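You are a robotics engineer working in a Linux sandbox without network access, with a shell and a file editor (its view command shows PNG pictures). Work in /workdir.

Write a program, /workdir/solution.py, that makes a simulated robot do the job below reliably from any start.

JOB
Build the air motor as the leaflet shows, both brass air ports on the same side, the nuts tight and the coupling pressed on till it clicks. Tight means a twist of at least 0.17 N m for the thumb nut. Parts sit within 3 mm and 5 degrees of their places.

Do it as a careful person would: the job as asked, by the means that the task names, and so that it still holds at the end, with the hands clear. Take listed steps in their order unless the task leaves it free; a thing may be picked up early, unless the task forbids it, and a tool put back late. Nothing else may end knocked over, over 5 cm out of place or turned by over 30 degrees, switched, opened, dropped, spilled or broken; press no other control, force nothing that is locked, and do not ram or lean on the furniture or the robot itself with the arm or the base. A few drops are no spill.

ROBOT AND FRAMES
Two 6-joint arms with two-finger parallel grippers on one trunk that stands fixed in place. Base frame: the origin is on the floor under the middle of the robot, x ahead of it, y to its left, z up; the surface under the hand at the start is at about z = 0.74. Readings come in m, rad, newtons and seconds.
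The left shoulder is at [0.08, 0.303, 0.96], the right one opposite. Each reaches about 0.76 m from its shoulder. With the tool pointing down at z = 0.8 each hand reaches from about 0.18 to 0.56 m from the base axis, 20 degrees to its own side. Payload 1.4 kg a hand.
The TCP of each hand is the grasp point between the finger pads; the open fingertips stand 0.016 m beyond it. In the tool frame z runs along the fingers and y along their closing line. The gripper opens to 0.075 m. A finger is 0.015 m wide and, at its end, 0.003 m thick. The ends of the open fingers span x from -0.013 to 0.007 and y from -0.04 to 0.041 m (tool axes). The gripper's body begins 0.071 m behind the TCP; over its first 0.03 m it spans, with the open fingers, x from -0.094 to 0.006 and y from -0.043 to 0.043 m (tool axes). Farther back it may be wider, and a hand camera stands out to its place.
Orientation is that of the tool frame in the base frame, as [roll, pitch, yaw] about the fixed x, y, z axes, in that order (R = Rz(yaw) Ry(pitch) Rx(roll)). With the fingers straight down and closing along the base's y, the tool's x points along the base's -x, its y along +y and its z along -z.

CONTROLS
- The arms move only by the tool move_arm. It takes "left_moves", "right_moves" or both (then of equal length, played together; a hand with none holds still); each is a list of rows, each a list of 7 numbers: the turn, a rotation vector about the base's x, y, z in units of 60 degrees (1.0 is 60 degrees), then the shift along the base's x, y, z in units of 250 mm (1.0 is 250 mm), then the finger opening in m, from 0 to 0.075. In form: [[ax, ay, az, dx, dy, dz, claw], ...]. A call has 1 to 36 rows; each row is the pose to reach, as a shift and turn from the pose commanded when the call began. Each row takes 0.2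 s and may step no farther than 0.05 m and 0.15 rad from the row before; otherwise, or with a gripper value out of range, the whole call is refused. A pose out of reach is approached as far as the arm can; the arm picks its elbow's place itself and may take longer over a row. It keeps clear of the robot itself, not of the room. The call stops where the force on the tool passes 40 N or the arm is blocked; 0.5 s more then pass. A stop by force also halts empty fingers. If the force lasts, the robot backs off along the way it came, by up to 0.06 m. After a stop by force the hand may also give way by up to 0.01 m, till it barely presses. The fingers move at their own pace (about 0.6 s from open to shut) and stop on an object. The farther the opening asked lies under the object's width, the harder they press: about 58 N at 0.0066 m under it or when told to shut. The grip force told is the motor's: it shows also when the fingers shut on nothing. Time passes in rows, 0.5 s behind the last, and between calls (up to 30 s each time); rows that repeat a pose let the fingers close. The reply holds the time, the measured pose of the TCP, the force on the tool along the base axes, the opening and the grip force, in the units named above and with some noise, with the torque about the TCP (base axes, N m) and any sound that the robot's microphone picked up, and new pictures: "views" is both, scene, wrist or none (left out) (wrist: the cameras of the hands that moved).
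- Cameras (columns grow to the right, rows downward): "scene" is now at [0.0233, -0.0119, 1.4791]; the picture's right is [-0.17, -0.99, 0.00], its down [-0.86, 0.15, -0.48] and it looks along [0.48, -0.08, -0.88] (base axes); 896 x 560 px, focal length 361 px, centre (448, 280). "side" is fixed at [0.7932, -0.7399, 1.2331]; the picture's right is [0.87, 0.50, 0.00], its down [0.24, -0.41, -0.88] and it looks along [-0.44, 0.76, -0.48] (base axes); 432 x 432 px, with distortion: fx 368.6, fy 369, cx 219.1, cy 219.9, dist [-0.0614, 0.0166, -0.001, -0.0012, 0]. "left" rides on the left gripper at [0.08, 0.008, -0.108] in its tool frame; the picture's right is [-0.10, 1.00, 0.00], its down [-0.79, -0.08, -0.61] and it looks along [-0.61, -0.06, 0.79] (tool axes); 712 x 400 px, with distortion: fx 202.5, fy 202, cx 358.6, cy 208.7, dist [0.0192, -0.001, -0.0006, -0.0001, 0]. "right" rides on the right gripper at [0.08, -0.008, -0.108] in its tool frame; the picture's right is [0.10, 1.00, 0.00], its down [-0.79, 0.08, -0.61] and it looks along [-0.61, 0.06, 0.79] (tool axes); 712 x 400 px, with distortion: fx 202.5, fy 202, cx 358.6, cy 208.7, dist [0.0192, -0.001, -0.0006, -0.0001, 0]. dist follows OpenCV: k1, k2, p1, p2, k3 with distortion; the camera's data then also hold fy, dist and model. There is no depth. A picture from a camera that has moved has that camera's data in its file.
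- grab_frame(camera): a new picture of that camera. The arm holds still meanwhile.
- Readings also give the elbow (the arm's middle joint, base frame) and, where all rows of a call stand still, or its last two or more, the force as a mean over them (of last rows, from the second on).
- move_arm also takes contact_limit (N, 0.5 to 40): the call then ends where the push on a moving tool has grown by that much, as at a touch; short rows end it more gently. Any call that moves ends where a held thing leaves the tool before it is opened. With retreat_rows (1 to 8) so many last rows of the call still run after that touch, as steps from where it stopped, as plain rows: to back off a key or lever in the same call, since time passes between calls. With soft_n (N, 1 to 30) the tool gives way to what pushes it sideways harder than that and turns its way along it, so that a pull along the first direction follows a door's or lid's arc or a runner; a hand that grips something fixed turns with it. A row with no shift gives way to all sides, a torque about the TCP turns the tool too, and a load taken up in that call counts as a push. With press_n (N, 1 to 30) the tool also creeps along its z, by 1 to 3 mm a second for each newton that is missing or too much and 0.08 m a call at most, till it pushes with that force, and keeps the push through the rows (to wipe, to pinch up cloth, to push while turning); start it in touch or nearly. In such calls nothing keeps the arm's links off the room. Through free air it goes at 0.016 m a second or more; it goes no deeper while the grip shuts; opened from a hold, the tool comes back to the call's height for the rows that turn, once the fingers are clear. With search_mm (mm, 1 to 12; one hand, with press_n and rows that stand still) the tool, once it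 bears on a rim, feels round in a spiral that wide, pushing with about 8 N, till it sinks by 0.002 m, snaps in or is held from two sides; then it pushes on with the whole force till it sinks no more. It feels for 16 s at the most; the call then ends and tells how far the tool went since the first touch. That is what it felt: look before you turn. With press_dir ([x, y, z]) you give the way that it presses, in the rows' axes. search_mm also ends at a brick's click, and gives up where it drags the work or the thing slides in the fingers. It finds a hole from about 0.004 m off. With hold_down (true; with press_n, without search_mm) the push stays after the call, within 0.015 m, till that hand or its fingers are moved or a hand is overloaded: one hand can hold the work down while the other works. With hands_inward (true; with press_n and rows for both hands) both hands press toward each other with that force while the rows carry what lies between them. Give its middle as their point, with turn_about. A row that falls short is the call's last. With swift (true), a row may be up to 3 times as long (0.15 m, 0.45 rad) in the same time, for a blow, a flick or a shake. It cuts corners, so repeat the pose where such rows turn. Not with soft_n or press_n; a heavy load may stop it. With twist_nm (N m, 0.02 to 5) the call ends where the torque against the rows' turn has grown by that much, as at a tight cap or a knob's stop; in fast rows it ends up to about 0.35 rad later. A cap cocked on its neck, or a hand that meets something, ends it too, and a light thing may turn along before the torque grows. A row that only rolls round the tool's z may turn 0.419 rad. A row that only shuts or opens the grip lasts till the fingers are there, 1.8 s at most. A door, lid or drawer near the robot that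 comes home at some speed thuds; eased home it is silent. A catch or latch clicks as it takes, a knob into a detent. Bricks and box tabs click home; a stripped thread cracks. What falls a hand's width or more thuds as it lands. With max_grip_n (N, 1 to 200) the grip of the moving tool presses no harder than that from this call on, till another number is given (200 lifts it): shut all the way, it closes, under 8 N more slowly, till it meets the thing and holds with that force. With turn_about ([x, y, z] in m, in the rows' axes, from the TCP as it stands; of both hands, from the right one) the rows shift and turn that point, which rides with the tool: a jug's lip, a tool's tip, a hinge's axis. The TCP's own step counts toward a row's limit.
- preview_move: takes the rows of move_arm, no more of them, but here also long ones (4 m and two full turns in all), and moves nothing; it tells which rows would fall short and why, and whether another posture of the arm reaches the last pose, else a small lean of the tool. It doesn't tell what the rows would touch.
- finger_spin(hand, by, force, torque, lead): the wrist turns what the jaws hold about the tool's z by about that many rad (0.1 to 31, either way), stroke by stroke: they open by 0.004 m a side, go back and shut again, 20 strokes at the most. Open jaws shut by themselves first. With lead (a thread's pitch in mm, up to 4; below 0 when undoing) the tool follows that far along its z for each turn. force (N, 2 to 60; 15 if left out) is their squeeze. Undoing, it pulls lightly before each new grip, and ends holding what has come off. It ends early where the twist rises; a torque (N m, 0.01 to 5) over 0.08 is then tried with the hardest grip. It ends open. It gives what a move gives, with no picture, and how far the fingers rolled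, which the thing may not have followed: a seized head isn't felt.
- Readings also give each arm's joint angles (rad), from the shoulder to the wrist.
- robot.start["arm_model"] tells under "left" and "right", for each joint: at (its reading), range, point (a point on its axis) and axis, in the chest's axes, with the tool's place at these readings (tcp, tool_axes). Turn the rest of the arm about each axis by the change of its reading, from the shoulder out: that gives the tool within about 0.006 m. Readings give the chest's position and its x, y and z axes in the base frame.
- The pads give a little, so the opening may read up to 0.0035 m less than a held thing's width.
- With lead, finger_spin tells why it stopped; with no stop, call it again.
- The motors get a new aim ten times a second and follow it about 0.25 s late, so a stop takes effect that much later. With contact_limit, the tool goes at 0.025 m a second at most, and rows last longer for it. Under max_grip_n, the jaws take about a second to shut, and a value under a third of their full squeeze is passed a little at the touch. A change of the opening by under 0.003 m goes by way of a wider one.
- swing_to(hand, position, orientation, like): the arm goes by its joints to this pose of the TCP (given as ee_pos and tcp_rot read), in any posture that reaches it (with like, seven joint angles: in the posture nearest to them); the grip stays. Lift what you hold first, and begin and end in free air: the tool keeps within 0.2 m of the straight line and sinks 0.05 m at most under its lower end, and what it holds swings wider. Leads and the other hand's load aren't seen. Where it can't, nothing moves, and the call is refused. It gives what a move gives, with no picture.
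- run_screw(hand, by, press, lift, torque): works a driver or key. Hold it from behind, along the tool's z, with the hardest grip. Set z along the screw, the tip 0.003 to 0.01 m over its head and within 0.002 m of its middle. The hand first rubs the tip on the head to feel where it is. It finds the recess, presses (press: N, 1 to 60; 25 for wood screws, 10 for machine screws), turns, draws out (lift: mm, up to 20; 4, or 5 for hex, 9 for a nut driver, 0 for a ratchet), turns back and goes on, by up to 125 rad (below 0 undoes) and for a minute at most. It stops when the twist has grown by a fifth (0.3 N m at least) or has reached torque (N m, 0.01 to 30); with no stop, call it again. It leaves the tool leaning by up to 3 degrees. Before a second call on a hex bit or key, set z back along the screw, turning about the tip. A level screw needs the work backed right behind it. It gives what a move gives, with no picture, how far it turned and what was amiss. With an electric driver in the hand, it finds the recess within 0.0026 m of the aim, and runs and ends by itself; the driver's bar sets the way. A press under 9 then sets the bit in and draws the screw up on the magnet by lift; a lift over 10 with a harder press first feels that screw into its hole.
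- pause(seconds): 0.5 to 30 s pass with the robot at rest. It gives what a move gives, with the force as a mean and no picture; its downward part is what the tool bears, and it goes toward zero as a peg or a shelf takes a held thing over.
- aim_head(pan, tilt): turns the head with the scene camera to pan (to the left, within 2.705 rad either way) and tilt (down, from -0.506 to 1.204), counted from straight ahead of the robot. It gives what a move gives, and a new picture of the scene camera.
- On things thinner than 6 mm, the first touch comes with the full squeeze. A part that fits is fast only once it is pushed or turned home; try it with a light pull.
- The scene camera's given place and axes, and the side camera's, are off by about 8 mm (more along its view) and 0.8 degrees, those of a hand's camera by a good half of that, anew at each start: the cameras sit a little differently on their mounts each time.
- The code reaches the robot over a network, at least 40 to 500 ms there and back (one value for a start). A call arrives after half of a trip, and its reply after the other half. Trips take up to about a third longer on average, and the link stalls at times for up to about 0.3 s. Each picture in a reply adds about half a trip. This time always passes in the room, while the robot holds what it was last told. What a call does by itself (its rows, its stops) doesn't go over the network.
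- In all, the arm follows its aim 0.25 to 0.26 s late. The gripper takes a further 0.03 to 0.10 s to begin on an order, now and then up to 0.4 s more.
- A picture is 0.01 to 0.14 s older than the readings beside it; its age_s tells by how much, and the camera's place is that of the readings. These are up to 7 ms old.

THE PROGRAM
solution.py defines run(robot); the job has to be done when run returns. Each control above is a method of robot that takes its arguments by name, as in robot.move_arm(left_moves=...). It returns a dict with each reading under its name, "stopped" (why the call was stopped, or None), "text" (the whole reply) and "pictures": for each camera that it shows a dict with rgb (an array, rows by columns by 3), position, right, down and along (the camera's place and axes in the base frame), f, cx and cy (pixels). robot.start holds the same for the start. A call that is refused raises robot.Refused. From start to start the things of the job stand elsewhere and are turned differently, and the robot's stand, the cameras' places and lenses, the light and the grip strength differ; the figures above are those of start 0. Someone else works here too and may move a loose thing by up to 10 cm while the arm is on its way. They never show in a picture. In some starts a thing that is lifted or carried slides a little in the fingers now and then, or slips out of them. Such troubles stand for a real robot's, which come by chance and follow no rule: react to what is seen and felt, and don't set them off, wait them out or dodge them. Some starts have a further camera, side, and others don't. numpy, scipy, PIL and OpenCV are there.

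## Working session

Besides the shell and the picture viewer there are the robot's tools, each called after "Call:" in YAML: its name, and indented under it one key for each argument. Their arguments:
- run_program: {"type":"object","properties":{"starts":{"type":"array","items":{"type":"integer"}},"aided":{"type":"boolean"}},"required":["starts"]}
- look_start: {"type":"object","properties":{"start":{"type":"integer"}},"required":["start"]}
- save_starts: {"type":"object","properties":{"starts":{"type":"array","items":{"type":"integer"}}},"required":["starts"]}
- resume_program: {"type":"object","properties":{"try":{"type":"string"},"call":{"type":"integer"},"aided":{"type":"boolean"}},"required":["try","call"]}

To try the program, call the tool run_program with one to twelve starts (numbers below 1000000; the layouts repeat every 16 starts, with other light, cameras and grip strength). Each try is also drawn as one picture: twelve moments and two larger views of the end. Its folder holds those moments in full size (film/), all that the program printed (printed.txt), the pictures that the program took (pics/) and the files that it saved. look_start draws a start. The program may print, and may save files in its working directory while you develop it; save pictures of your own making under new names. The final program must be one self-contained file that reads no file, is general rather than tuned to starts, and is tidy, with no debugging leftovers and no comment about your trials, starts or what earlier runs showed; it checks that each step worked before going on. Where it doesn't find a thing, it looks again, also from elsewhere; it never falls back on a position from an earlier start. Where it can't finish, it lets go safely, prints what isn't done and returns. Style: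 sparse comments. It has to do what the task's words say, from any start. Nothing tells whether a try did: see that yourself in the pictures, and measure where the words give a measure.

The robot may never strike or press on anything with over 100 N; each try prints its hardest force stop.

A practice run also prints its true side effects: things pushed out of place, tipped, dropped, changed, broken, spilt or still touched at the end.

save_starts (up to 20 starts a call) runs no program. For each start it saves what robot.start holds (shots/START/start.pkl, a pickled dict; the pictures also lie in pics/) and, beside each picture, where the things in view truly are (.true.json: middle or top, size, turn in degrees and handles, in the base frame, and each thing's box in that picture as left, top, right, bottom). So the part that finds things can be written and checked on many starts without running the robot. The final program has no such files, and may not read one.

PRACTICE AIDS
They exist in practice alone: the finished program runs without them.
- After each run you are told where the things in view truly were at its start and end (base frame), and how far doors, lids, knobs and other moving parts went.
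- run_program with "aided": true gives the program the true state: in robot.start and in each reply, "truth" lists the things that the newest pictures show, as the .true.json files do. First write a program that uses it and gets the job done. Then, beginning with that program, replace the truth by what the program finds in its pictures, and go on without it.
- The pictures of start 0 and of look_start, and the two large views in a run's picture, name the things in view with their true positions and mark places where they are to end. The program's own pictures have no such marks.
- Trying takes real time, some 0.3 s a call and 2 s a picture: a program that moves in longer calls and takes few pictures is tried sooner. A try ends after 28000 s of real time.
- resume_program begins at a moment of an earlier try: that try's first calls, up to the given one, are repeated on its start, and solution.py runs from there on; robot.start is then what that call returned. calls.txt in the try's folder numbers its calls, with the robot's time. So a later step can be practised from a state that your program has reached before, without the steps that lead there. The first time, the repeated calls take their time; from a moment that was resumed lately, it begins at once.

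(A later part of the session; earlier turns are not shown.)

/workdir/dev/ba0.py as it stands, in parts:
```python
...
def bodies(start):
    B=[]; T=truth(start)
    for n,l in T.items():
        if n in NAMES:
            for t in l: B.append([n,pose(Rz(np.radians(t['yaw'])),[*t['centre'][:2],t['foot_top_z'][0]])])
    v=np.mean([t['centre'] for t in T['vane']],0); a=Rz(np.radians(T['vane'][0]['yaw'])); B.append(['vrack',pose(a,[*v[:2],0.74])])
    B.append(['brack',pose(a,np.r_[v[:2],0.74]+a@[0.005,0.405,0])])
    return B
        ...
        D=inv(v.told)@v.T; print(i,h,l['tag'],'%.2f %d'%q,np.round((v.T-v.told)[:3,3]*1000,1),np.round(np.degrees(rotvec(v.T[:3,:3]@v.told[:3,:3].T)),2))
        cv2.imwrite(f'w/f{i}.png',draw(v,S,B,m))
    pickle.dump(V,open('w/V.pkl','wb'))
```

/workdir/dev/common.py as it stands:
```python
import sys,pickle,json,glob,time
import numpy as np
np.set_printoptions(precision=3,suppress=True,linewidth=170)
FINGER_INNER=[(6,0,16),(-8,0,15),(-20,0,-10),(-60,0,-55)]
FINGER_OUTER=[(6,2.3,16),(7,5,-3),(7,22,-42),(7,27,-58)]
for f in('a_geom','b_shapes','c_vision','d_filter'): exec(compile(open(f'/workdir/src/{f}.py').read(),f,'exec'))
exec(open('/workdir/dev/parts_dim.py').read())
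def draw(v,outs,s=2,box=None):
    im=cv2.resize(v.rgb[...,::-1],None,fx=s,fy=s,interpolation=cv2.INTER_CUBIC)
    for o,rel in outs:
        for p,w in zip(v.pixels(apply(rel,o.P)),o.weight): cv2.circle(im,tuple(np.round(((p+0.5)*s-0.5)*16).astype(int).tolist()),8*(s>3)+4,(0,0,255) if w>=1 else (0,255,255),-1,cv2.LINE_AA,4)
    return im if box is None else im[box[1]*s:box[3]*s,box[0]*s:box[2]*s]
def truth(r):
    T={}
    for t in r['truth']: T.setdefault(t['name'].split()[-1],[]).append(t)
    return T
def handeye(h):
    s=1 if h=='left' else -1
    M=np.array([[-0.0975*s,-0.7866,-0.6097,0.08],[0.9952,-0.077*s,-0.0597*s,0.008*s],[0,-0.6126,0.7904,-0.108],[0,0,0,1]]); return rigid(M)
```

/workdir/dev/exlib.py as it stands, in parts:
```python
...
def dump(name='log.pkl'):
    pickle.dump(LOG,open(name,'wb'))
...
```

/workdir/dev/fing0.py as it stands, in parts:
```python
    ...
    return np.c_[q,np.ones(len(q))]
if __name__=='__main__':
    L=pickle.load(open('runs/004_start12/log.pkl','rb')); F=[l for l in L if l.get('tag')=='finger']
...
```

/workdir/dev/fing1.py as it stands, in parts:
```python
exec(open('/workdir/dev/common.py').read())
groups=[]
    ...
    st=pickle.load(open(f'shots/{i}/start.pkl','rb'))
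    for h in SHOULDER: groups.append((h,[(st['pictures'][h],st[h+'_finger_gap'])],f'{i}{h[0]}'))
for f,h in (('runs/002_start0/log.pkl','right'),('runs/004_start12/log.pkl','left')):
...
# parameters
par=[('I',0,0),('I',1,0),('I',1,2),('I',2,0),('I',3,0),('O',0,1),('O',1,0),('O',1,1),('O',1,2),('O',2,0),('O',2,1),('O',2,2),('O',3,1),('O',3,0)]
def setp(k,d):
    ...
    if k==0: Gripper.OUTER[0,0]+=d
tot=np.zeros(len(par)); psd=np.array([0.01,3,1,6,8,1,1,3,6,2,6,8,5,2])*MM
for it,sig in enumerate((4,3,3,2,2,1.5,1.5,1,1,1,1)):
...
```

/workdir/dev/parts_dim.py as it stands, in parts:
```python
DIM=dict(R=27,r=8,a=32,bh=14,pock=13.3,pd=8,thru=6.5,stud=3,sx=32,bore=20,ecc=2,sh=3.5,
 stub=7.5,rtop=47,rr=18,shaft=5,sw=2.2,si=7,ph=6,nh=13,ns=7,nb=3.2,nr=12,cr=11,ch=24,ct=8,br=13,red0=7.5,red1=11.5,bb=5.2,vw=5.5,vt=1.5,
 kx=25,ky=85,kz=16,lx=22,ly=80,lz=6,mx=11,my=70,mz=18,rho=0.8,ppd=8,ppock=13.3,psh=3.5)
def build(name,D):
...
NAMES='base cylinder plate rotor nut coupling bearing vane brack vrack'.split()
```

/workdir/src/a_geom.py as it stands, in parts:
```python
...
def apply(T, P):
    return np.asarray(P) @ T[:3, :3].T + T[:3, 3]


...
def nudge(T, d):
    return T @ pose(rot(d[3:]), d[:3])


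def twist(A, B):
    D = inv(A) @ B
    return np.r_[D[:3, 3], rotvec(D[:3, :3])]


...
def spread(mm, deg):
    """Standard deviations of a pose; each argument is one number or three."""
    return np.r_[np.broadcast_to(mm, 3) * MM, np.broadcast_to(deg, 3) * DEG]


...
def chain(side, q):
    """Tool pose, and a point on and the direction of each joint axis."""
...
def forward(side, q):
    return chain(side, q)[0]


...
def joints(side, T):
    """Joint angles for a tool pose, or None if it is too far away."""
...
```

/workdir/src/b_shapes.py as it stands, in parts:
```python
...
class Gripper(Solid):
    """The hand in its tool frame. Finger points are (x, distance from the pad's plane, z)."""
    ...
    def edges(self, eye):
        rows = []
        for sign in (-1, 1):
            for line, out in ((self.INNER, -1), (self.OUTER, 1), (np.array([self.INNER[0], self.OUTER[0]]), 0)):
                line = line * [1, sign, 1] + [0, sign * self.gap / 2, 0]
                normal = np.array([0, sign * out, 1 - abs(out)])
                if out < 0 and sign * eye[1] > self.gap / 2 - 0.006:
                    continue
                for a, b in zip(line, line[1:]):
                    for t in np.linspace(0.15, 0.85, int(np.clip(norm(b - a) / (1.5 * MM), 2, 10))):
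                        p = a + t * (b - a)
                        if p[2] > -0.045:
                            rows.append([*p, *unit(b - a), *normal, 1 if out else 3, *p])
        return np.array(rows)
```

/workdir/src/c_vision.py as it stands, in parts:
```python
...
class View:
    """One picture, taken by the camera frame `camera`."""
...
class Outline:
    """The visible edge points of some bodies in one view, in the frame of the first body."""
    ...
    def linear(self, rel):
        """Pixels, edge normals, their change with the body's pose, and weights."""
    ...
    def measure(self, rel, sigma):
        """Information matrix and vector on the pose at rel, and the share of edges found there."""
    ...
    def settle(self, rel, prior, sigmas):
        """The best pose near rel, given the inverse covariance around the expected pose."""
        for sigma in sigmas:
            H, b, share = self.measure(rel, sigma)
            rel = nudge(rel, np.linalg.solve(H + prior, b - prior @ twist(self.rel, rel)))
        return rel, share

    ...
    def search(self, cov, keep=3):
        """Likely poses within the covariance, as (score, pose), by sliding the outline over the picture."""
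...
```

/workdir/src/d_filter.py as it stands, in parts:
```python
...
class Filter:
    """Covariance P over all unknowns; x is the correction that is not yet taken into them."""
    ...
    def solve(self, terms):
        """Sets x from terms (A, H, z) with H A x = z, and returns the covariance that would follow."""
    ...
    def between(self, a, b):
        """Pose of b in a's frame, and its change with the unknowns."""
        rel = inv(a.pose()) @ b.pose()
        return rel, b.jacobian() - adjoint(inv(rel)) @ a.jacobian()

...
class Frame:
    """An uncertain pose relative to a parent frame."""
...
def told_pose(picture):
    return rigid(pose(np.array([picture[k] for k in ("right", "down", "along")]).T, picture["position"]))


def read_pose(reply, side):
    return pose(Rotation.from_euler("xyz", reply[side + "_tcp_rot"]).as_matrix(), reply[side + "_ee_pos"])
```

View /workdir/w/a.png

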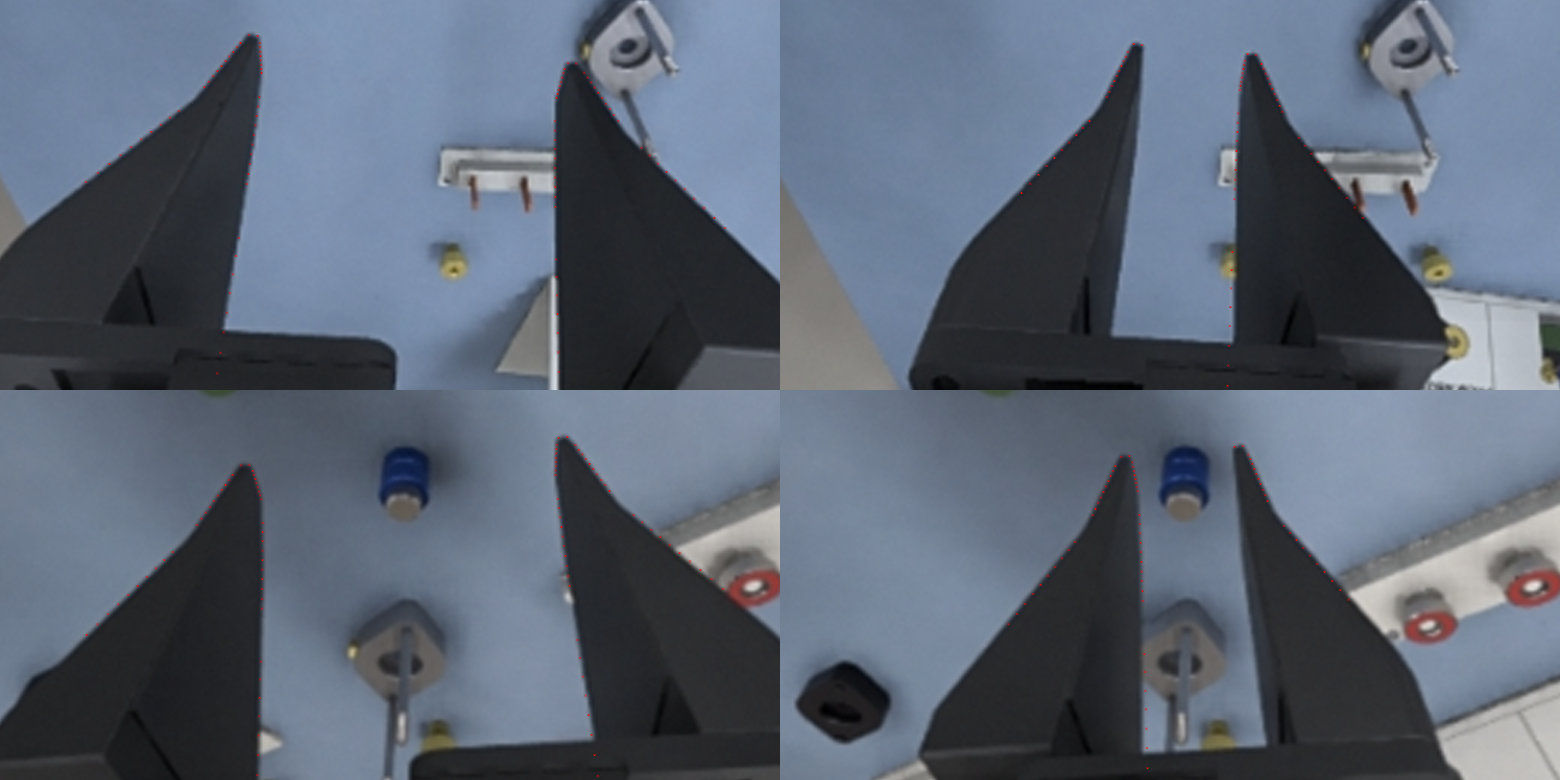

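```bash
cd /workdir; sed -i "s/^FINGER_INNER=.*/FINGER_INNER=[(6,0,16),(-6.3,0,15.4),(-22,0.2,-6),(-45,1,-35),(-66,2,-58)]/; s/^FINGER_OUTER=.*/FINGER_OUTER=[(6,2.9,16),(7.9,6.5,-13.2),(8.9,18.3,-43.6),(7,27,-58)]/; s/0.7904,-0.108\]/0.7904,-0.1066]/" dev/common.py
sed -i "s/('I',2,0),('I',3,0),('O',0,1)/('I',2,0),('I',3,0),('I',2,1),('I',3,1),('I',1,1),('O',0,1)/; s/psd=np.array(\[0.01,3,1,6,8,/psd=np.array([0.01,3,1,6,8,1,2,0.3,/" dev/fing1.py
sed -i "s/if p\[2\] > -0.045:/if p[2] > (-0.045 if out > 0 else -0.022):/" src/b_shapes.py
python3 dev/fing1.py | tail -7
cat > src/e_scene.py <<'EOF'
class ToolFrame:
    """Where a hand truly is: its reading, plus joint errors that are fixed, sag with load or wander."""
    FIXED = np.array([1.5, 1.5, 1.5, 2, 2, 2]) * DEG
    SAG = np.array([1.0, 1.0, 0.5]) * DEG
    WANDER = np.array([0.5, 0.5, 0.5, 0.5, 0.5, 0.5]) * DEG
    MOUNT = spread(2, 1)

    def __init__(self, filt, side, reply):
        self.filter, self.side, self.shape, self.name = filt, side, Gripper(), side
        sd = np.r_[self.FIXED, self.SAG, self.WANDER, self.MOUNT]
        self.i, self.errors, self.q = filt.add(self, sd), np.zeros(len(sd)), None
        self.read(reply)

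    def read(self, reply):
        self.reading, self.shape.gap = read_pose(reply, self.side), reply[self.side + "_finger_gap"]
        q = joints(self.side, self.reading)
        if q is None:
            return
        if self.q is not None:
            stay = np.exp(-np.abs(q - self.q) / 0.5 - np.abs(q - self.q).max() / 3)
            i, P = np.arange(9, 15) + self.i.start, self.filter.P
            self.errors[9:15] *= stay
            P[i] *= stay[:, None]
            P[:, i] *= stay
            P[i, i] += (1 - stay ** 2) * self.WANDER ** 2
        self.q = q

    def design(self, q):
        T, points, axes = chain(self.side, q)
        hand = apply(T, [-0.04, 0, -0.11])
        sag = np.zeros((6, 3))
        sag[1, 0] = np.cross(0.3 * points[2] + 0.4 * points[3] + 0.3 * hand - points[1], -UP) @ axes[1] / 0.3
        sag[2, 1] = np.cross(0.5 * points[3] + 0.4 * hand - 0.9 * points[2], -UP) @ axes[2] / 0.25
        sag[3, 2], sag[4, 2] = (np.cross(hand - points[k], -UP) @ axes[k] / 0.1 for k in (3, 4))
        return np.hstack([np.eye(6), sag, np.eye(6)])

    def true_pose(self, q):
        e = self.errors + self.filter.x[self.i]
        return nudge(forward(self.side, q + self.design(q) @ e[:15]), e[15:])

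    def pose(self):
        key = self.q.tobytes() + (self.errors + self.filter.x[self.i]).tobytes()
        if key != getattr(self, "key", None):
            self.key, self.cached = key, self.true_pose(self.q)
        return self.cached

    def jacobian(self):
        J = np.zeros((6, len(self.filter.x)))
        J[:, self.i] = np.hstack([jacobian(self.side, self.q) @ self.design(self.q), np.eye(6)])
        return J

    def commit(self):
        self.errors += self.filter.x[self.i]


def term(filt, outline, rel, sigma):
    """What one outline, fitted at rel, says about the filter's unknowns."""
    now, A = filt.between(outline.view.camera, outline.bodies[0])
    H, b, _ = outline.measure(rel, sigma)
    soft = np.linalg.inv(np.eye(6) + H @ np.diag(spread(0.06, 0.1) ** 2))
    return A, soft @ H, soft @ (b + H @ (twist(now, rel) + A @ filt.x))


def locate(filt, P, view, bodies, others, turns=(0,)):
    """Finds bodies (moving as the first does) in a view: (score, share of edges, outline, pose) or None."""
    root = bodies[0]
    _, A = filt.between(view.camera, root)
    cov = A @ P @ A.T + np.diag(spread(0.15, 0.15) ** 2)
    prior, found = np.linalg.inv(cov), []
    for turn in turns:
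        outline = Outline(view, bodies, others, root.pose() @ pose(rz(turn)))
        if outline.linear(outline.rel)[3].sum() > 12 if len(outline.P) else False:
            found += [(score, outline, rel) for score, rel in outline.search(cov, 3 if len(turns) == 1 else 1)]
    best = None
    for _, outline, rel in sorted(found, key=lambda f: -f[0])[:4]:
        rel, share = outline.settle(rel, prior, (2, 1.6, 1.3, 1))
        d = twist(outline.rel, rel)
        tint = outline.tint(rel)[0, 0]
        score = share + 0.5 * tint - 0.008 * d @ prior @ d
        if best is None or score > best[0]:
            best = (score, share, outline, rel, tint, d @ prior @ d)
    return best
EOF
cat > dev/slam0.py <<'EOF'
exec(open('/workdir/dev/common.py').read()); exec(compile(open('/workdir/src/e_scene.py').read(),'e','exec'))
if len(glob.glob('/workdir/dev/dim.json')): DIM.update(json.load(open('/workdir/dev/dim.json')))
S={n:build(n,DIM) for n in NAMES}
def replay(path,verbose=True):
    L=pickle.load(open(path,'rb')); st=L[0]; F=Filter(); T=truth(st); B=[]
    tools={h:ToolFrame(F,h,st) for h in SHOULDER}; cams={h:Frame(F,tools[h],handeye(h),spread(4,0.4)) for h in SHOULDER}
    for n in NAMES[:8]:
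        for t in T.get(n,[]):
            B.append(Frame(F,None,pose(rz(t['yaw']*DEG),[*t['centre'][:2],t['foot_top_z'][0]]),spread([0.3,0.3,0.05 if n not in('bearing','vane') else 0.3],[0.05,0.05,0.3 if S[n].period else 0.01] if n!='vane' else [1.5,1,1]),S[n],n))
    v=np.mean([t['centre'] for t in T['vane']],0); a=rz(T['vane'][0]['yaw']*DEG)
    racks=[Frame(F,None,pose(a,[*v[:2],0.74]),spread([1,1,0.05],[0.05,0.05,0.1]),S['vrack'],'vrack'),Frame(F,None,pose(a,np.r_[v[:2],0.74]+a@[0.005,0.365,0]),spread([1,30,0.05],[0.05,0.05,0.1]),S['brack'],'brack')]
    allb=B+racks[:1]+list(tools.values()); out=[]
    for h in SHOULDER:
        v=View(st['pictures'][h],cams[h]); r=locate(F,F.P,v,[tools[h]],[]); F.commit([term(F,r[2],r[3],1)])
    for i,l in enumerate(L):
        if l['kind']=='move':
            for h in tools: tools[h].read(l)
        if l['kind']!='pic': continue
        h=list(l['pictures'])[0]; v=View(l['pictures'][h],cams[h]); t0=time.time(); before=cams[h].pose()
        cand=[]
        for b in B:
            o=Outline(v,[b],allb)
            if len(o.P)>5: cand.append((o.linear(o.rel)[3].sum()*o.seen*{'metal':0.4,'orange':0.3}.get(b.shape.colour,1),b))
        terms=[]; P=F.P; got=[]; msg=''
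        for w,b in sorted(cand,key=lambda c:-c[0])[:7]:
            r=locate(F,P,v,[b],allb)
            if r is None: continue
            msg+=' %s %.2f/%.2f/%.0f'%(b.name[:3],r[1],r[4],r[5])
            if r[0]>0.55: terms.append(term(F,r[2],r[3],1)); P=F.solve(terms); got.append(b)
            else: msg+='!'
        outs=[Outline(v,[b],allb) for b in got]
        for sig in (1.3,1,1):
            terms=[term(F,o,F.between(cams[h],o.bodies[0])[0],sig) for o in outs]; F.solve(terms)
        F.commit(terms); after=cams[h].pose()
        if verbose: print(i,h[0],'%.1fs'%(time.time()-t0),np.round(twist(before,after)*[1e3,1e3,1e3,57.3,57.3,57.3],1),msg)
        cv2.imwrite(f'w/f{i}.png',draw(v,[(o,F.between(cams[h],o.bodies[0])[0]) for o in outs]))
        out.append(dict(i=i,h=h,q=tools[h].q.copy(),gap=tools[h].shape.gap,cam=after,told=told_pose(l['pictures'][h]),pic=l['pictures'][h],got=[B.index(b) for b in got],terms=[(o.bodies[0].name,B.index(o.bodies[0]),F.between(cams[h],o.bodies[0])[0],t[1]) for o,t in zip(outs,terms)]))
    for h in tools: print(h,np.round(tools[h].errors[:15]/DEG,2),tools[h].errors[15:]*[1e3,1e3,1e3,57,57,57],twist(handeye(h),cams[h].rel)*[1e3,1e3,1e3,57,57,57])
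    return dict(views=out,bodies=[(b.name,b.pose()) for b in B+racks],he={h:cams[h].rel for h in cams},truth=T)
if __name__=='__main__':
    for p in sys.argv[1:]:
        pickle.dump(replay(f'runs/{p}/log.pkl'),open(f'w/slam_{p}.pkl','wb'))
EOF
```

```text
10 0.13027352862991393 0.8326377272605896
[[6.0, 0.0, 16.0], [-5.8, 0.1, 15.8], [-23.9, 0.3, -6.0], [-49.3, 2.3, -35.0], [-66.0, 2.0, -58.0]] [[6.0, 2.9, 16.0], [7.2, 7.0, -12.2], [8.8, 18.4, -43.6], [7.0, 27.0, -58.0]]
[ 0.498  0.203 -0.121  0.052  0.009 -0.075] [3.155 3.201 4.147 0.269 0.163 0.177]
[[-3.667 -0.607  4.631 -0.212 -0.008  0.059]
 [-5.994 -3.213  3.349  0.246 -0.011 -0.066]
 [-3.604 -0.635  4.595 -0.308 -0.125 -0.025]
 [-5.676 -3.162  2.985  0.359 -0.09   0.011]]
```

```bash
cd /workdir; sed -i "s/^FINGER_INNER=.*/FINGER_INNER=[(6,0,16),(-5.8,0.1,15.8),(-23.9,0.3,-6),(-49.3,2.3,-35),(-70,3,-58)]/; s/^FINGER_OUTER=.*/FINGER_OUTER=[(6,2.9,16),(7.2,7,-12.2),(8.8,18.4,-43.6),(7,27,-58)]/" dev/common.py; time python3 dev/slam0.py 003_start12 | cut -c1-200
```

```text
4 l 0.5s [ 0.8 -2.8  4.8 -2.2 -0.5  1. ]  cyl 0.71/0.63/1 pla 0.86/0.90/1 cou 0.53/0.67/10 van 0.94/0.64/0 van 0.95/0.63/0 van 0.97/0.66/0 bas 0.67/-0.03/17!
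6 l 0.5s [ 4.3 -0.1 -0.5 -0.2 -0.7 -0.7]  cyl 0.64/0.61/1 cou 0.74/0.58/0 bea 0.76/0.38/4 rot 0.71/0.26/24 pla 0.94/0.68/1
8 l 0.5s [ 0.4  1.2 -0.9  0.3 -0.   0.1]  cyl 0.64/0.84/1 cou 0.71/0.66/5 bas 0.73/0.35/18 nut 0.82/0.71/1 pla 0.88/0.74/1
10 l 0.6s [ 0.2  1.2 -0.3  0.3 -0.2 -0. ]  cyl 0.62/0.78/2 pla 0.93/0.91/1 rot 0.78/0.24/5 cou 0.78/0.60/0 nut 0.75/0.64/0 van 0.95/0.58/1 van 0.95/0.61/0
12 l 0.8s [ 0.8  1.7 -0.2 -0.5  0.1  0.1]  cyl 0.86/0.87/2 bea 0.79/0.25/0 bea 0.82/0.22/0 cou 0.80/0.66/0 nut 0.78/0.42/0 rot 0.68/0.07/18 bas 0.77/0.20/2
14 l 0.7s [-0.1 -0.5  0.1  0.1  0.   0.1]  cyl 0.72/0.92/1 pla 0.89/0.60/0 nut 0.78/0.74/2 cou 0.61/0.69/2 van 0.97/0.64/0 van 0.97/0.60/0 van 0.98/0.60/0
16 l 0.6s [ 0.2 -1.2 -1.3 -0.1 -0.3 -0.3]  bea 0.71/0.43/1 rot 0.66/0.70/4 cyl 0.93/0.65/6 bea 0.79/0.25/0 cou 0.91/0.59/0
18 l 0.4s [ 2.9 -0.5  1.2 -0.2 -0.4 -0. ]  bea 0.73/0.39/0 nut 0.74/0.77/1 rot 0.56/0.63/1 bas 0.51/0.40/6 cou 0.75/0.68/2
20 l 0.6s [ 1.6 -0.1 -2.1  0.   0.2 -0. ]  bea 0.76/0.27/0 rot 0.56/0.44/2 bea 0.77/0.28/1 pla 0.89/0.71/6 cou 0.77/0.66/3 cyl 0.85/0.77/12 nut 0.90/0.55/0
22 l 0.3s [ 1.   0.2  0.5  0.1 -0.4  0. ]  bea 0.70/0.35/1 bea 0.64/0.31/1 rot 0.58/0.29/2
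24 l 0.4s [ 0.7  0.8 -0.3 -0.   0.   0.1]  cou 0.80/0.72/3 bea 0.77/0.21/1 bas 0.71/0.26/3 rot 0.47/0.05/10! nut 0.84/0.66/4 nut 0.83/0.64/0 bea 0.76/0.00/0
26 l 0.5s [ 0.8 -1.8 -1.6 -0.6 -0.  -0.2]  cyl 0.91/0.86/4 bea 0.80/0.26/2 bea 0.79/0.20/0 rot 0.60/0.27/7 bas 0.77/0.33/2 cou 0.81/0.60/0 nut 0.64/0.40/0
28 l 0.4s [-2.  -0.2  2.  -0.   0.  -0.2]  cyl 0.81/0.87/4 bas 0.64/0.57/4 nut 0.72/0.85/5 cou 0.76/0.45/2 nut 0.77/0.76/1
30 l 0.5s [ 0.8 -1.6 -1.  -0.   0.2  0.1]  pla 0.85/0.92/1 bea 0.67/0.48/0 cou 0.75/0.46/2 bea 0.67/0.46/0 bas 0.61/0.54/1 nut 0.83/0.69/1 rot 0.74/0.39/4
32 l 0.5s [ 0.2 -0.2  0.6 -0.   0.2  0.1]  bea 0.68/0.40/0 cou 0.75/0.62/2 cyl 0.71/0.94/1 nut 0.80/0.59/0 bas 0.67/0.31/3 bea 0.66/0.35/3 pla 0.89/0.55/0
34 l 0.5s [-0.1 -0.5 -0.3  0.   0.1  0.3]  rot 0.75/0.27/1 cou 0.69/0.61/4 bas 0.69/0.39/9 bea 0.72/0.36/4 nut 0.76/0.79/4 nut 0.73/0.71/0 van 0.81/0.68/1
36 l 0.8s [1.2 0.4 0.2 0.  0.1 0.1]  bea 0.78/0.27/1 bea 0.72/0.27/0 cou 0.70/0.68/2 pla 0.92/0.71/1 bas 0.66/0.32/1 nut 0.80/0.62/0 cyl 0.69/0.82/0
38 l 0.8s [-0.3  0.7  0.5 -0.1 -0.1  0.2]  cyl 0.84/0.92/1 bas 0.65/0.30/5 cou 0.68/0.67/1 nut 0.74/0.77/0 pla 0.90/0.58/1 nut 0.82/0.56/0 van 0.83/0.41/0
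40 l 0.5s [-2.6 -1.7  1.8  0.2 -0.4 -0.3]  bea 0.64/0.49/1 bea 0.62/0.48/1 cyl 0.88/0.90/11 cou 0.77/0.62/3 bas 0.53/0.30/0
42 l 0.5s [ 1.3 -0.2 -0.8 -0.3  0.2  0. ]  bea 0.71/0.52/1 bea 0.67/0.46/1 pla 0.90/0.79/1 cou 0.68/0.65/8 bas 0.73/0.42/2 van 0.81/0.50/0 van 0.71/0.69/0
44 l 0.3s [ 1.6  0.8 -1.2 -0.   0.5  0.2]  bea 0.54/0.49/3 bea 0.50/0.40/11
46 l 0.5s [ 2.5 -0.8 -0.5 -0.1 -0.1 -0.1]  bea 0.69/0.34/3 bea 0.69/0.26/6 nut 0.75/0.77/11 nut 0.78/0.76/0 bas 0.62/0.28/4
48 l 0.6s [ 1.   0.2  0.2 -0.4 -0.   0.2]  bea 0.67/0.40/0 bea 0.79/0.31/1 cyl 0.87/0.87/2 cou 0.83/0.68/0 bas 0.75/0.33/1 nut 0.85/0.58/0 nut 0.79/0.45/0
50 l 0.5s [-2.3 -0.4  0.4  0.4 -0.2 -0. ]  bas 0.69/0.74/3 pla 0.87/0.86/9 nut 0.87/0.80/4 nut 0.72/0.64/1 van 0.87/0.53/0 van 0.83/0.48/0 van 0.78/0.55/0
52 l 0.6s [ 2.3 -0.   0.1  0.7  0.1 -0. ]  bea 0.78/0.45/1 bea 0.81/0.44/1 bas 0.74/0.66/2 nut 0.83/0.81/14 nut 0.82/0.58/0 van 0.92/0.73/1 van 0.93/0.73/1
54 l 0.5s [ 0.5  1.2  0.9 -0.3  0.2  0.4]  bea 0.66/0.45/1 pla 0.88/0.88/3 bas 0.59/0.50/2 nut 0.85/0.72/0 nut 0.83/0.65/0 van 0.96/0.59/0 van 0.96/0.54/0
56 l 0.6s [-1.  -0.9  0.2 -0.3  0.1 -0.1]  bas 0.65/0.50/1 nut 0.75/0.82/9 pla 0.85/0.73/10 cou 0.39/0.46/11! nut 0.79/0.63/1 cyl 0.89/0.92/28 van 0.81/0.46/0
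59 r 0.7s [12.8  6.4  3.8  1.4 -5.6  2.1]  pla 0.81/0.94/7 nut 0.80/0.88/6 van 0.94/0.76/4 van 0.87/0.75/0 van 0.89/0.71/0
61 r 0.6s [-6.8  2.9 -0.8  1.5  1.1  1.3]  pla 0.86/0.82/2 cou 0.90/0.64/2 rot 0.87/0.23/11 van 0.93/0.72/2 nut 0.79/0.47/2 van 0.88/0.70/0 van 0.92/0.64/0
63 r 0.8s [-1.6 -2.4 -1.2  0.6  0.4 -0.1]  pla 0.81/0.95/1 nut 0.79/0.80/6 van 0.96/0.53/1 van 0.88/0.60/0 van 0.84/0.59/1 bas 0.51/0.24/0
65 r 0.9s [ 0.  -3.4 -3.1 -0.2  0.   0.3]  pla 0.80/0.79/1 cyl 0.93/0.83/2 nut 0.78/0.83/3 bas 0.69/0.35/0 van 0.92/0.73/1 van 0.95/0.69/0 van 0.97/0.52/0
67 r 0.8s [ 0.1 -3.  -1.4  0.4  0.5 -0.1]  pla 0.86/0.95/1 bas 0.75/0.30/2 bea 0.53/0.03/4! bea 0.67/0.01/11 nut 0.83/0.53/0 nut 0.71/0.30/0 van 0.96/0.29/0
69 r 0.6s [-1.9 -0.4  2.5 -0.3  0.1 -0. ]  pla 0.84/0.96/3 nut 0.75/0.77/1 van 0.94/0.55/0 van 0.94/0.59/0 van 0.90/0.57/0
71 r 0.2s [0. 0. 0. 0. 0. 0.]  nut 0.30/0.00/2! nut 0.03/0.00/0! van 0.03/0.00/0! van 0.03/0.00/0!
73 r 0.9s [ 8.3 -9.7 -0.2  2.3  1.   2.2]  cyl 0.96/0.89/7 nut 0.73/0.83/6 cou 0.53/0.62/2 bas 0.83/0.24/9 rot 0.71/0.29/3 nut 0.65/0.69/2 van 0.92/0.72/5
75 r 0.4s [ 0.3  4.3  2.  -0.6  0.5  0.3]  nut 0.73/0.91/1 nut 0.72/0.85/0 van 0.62/0.93/6 van 0.94/0.94/3
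77 r 0.4s [ 3.5  3.6  0.6 -0.9  0.2  0.5]  nut 0.71/0.94/3 van 0.63/0.81/7 van 0.78/0.55/2 van 0.92/0.64/2
79 r 0.2s [ 3.7 -1.5 -3.7 -0.2  0.9  0.2]  van 0.92/0.92/3
81 r 0.3s [ 1.1  1.9  0.4 -0.3 -0.5  0.2]  nut 0.71/0.91/1 van 0.89/0.85/5 van 0.92/0.82/2
83 r 1.0s [-3.2  0.2  1.6 -0.4 -0.3  0.6]  pla 0.88/0.68/3 cyl 0.95/0.86/3 nut 0.85/0.79/7 cou 0.92/0.63/0 rot 0.82/0.28/0 bas 0.74/0.29/0 van 0.93/0.77/5
85 r 0.5s [ 2.   3.6 -1.8 -0.3  0.2 -0. ]  nut 0.74/0.45/3 van 0.91/0.69/5 van 0.86/0.74/4 van 0.86/0.74/0 nut 0.82/0.87/5
87 r 0.2s [-0.8  1.   0.3  0.3  0.1  0.1]  van 0.96/0.75/1 van 0.93/0.96/2
left [ 0.43 -1.47  0.5  -1.75 -1.82 -1.09  0.24  1.33  0.48  0.01 -0.03  0.07 -0.16 -0.05  0.03] [ 1.432  0.133  1.02   0.237 -0.032  0.247] [ 2.243 -2.862 -6.489  0.052  0.155  0.197]
right [-0.63  1.01 -2.51  4.84 -0.96 -3.89  1.43 -1.74  0.2   0.   -0.03 -0.04  0.01  0.06  0.  ] [ 0.655  3.106 -0.335 -0.413  0.461  0.374] [ 1.331  0.966  4.712 -0.332 -0.131  0.097]
real	0m28.993s
user	0m44.876s
sys	0m0.494s
```

```bash
cd /workdir; ls; ls src dev runs w | head -120; wc -l src/* dev/*.py
```

```text
dev
pics
runs
shots
solution.py
src
start0
w
dev:
ba0.py
col0.py
common.py
crops.py
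ex1.py
ex2.py
ex3.py
exlib.py
fing0.py
fing1.py
kin0.py
models0.py
parts_dim.py
slam0.py
vis0.py

runs:
002_start0
003_start12
004_start12

src:
a_geom.py
b_shapes.py
c_vision.py
d_filter.py
e_scene.py

w:
V.pkl
a.png
b.png
c.png
f10.png
f12.png
f14.png
f16.png
f18.png
f20.png
f22.png
f24.png
f26.png
f28.png
f30.png
f32.png
f34.png
f36.png
f38.png
f4.png
f40.png
f42.png
f44.png
f46.png
f48.png
f50.png
f52.png
f54.png
f56.png
f59.png
f6.png
f61.png
f63.png
f65.png
f67.png
f69.png
f71.png
f73.png
f75.png
f77.png
f79.png
f8.png
f81.png
f83.png
f85.png
f87.png
leaf.png
sc0.png
sc1.png
sc2.png
sc3.png
slam_003_start12.pkl
  164 src/a_geom.py
  154 src/b_shapes.py
  221 src/c_vision.py
  103 src/d_filter.py
   82 src/e_scene.py
   63 dev/ba0.py
   38 dev/col0.py
   19 dev/common.py
   18 dev/crops.py
   37 dev/ex1.py
   20 dev/ex2.py
   26 dev/ex3.py
   99 dev/exlib.py
   17 dev/fing0.py
   42 dev/fing1.py
   27 dev/kin0.py
   22 dev/models0.py
   22 dev/parts_dim.py
   42 dev/slam0.py
  136 dev/vis0.py
 1352 total
```

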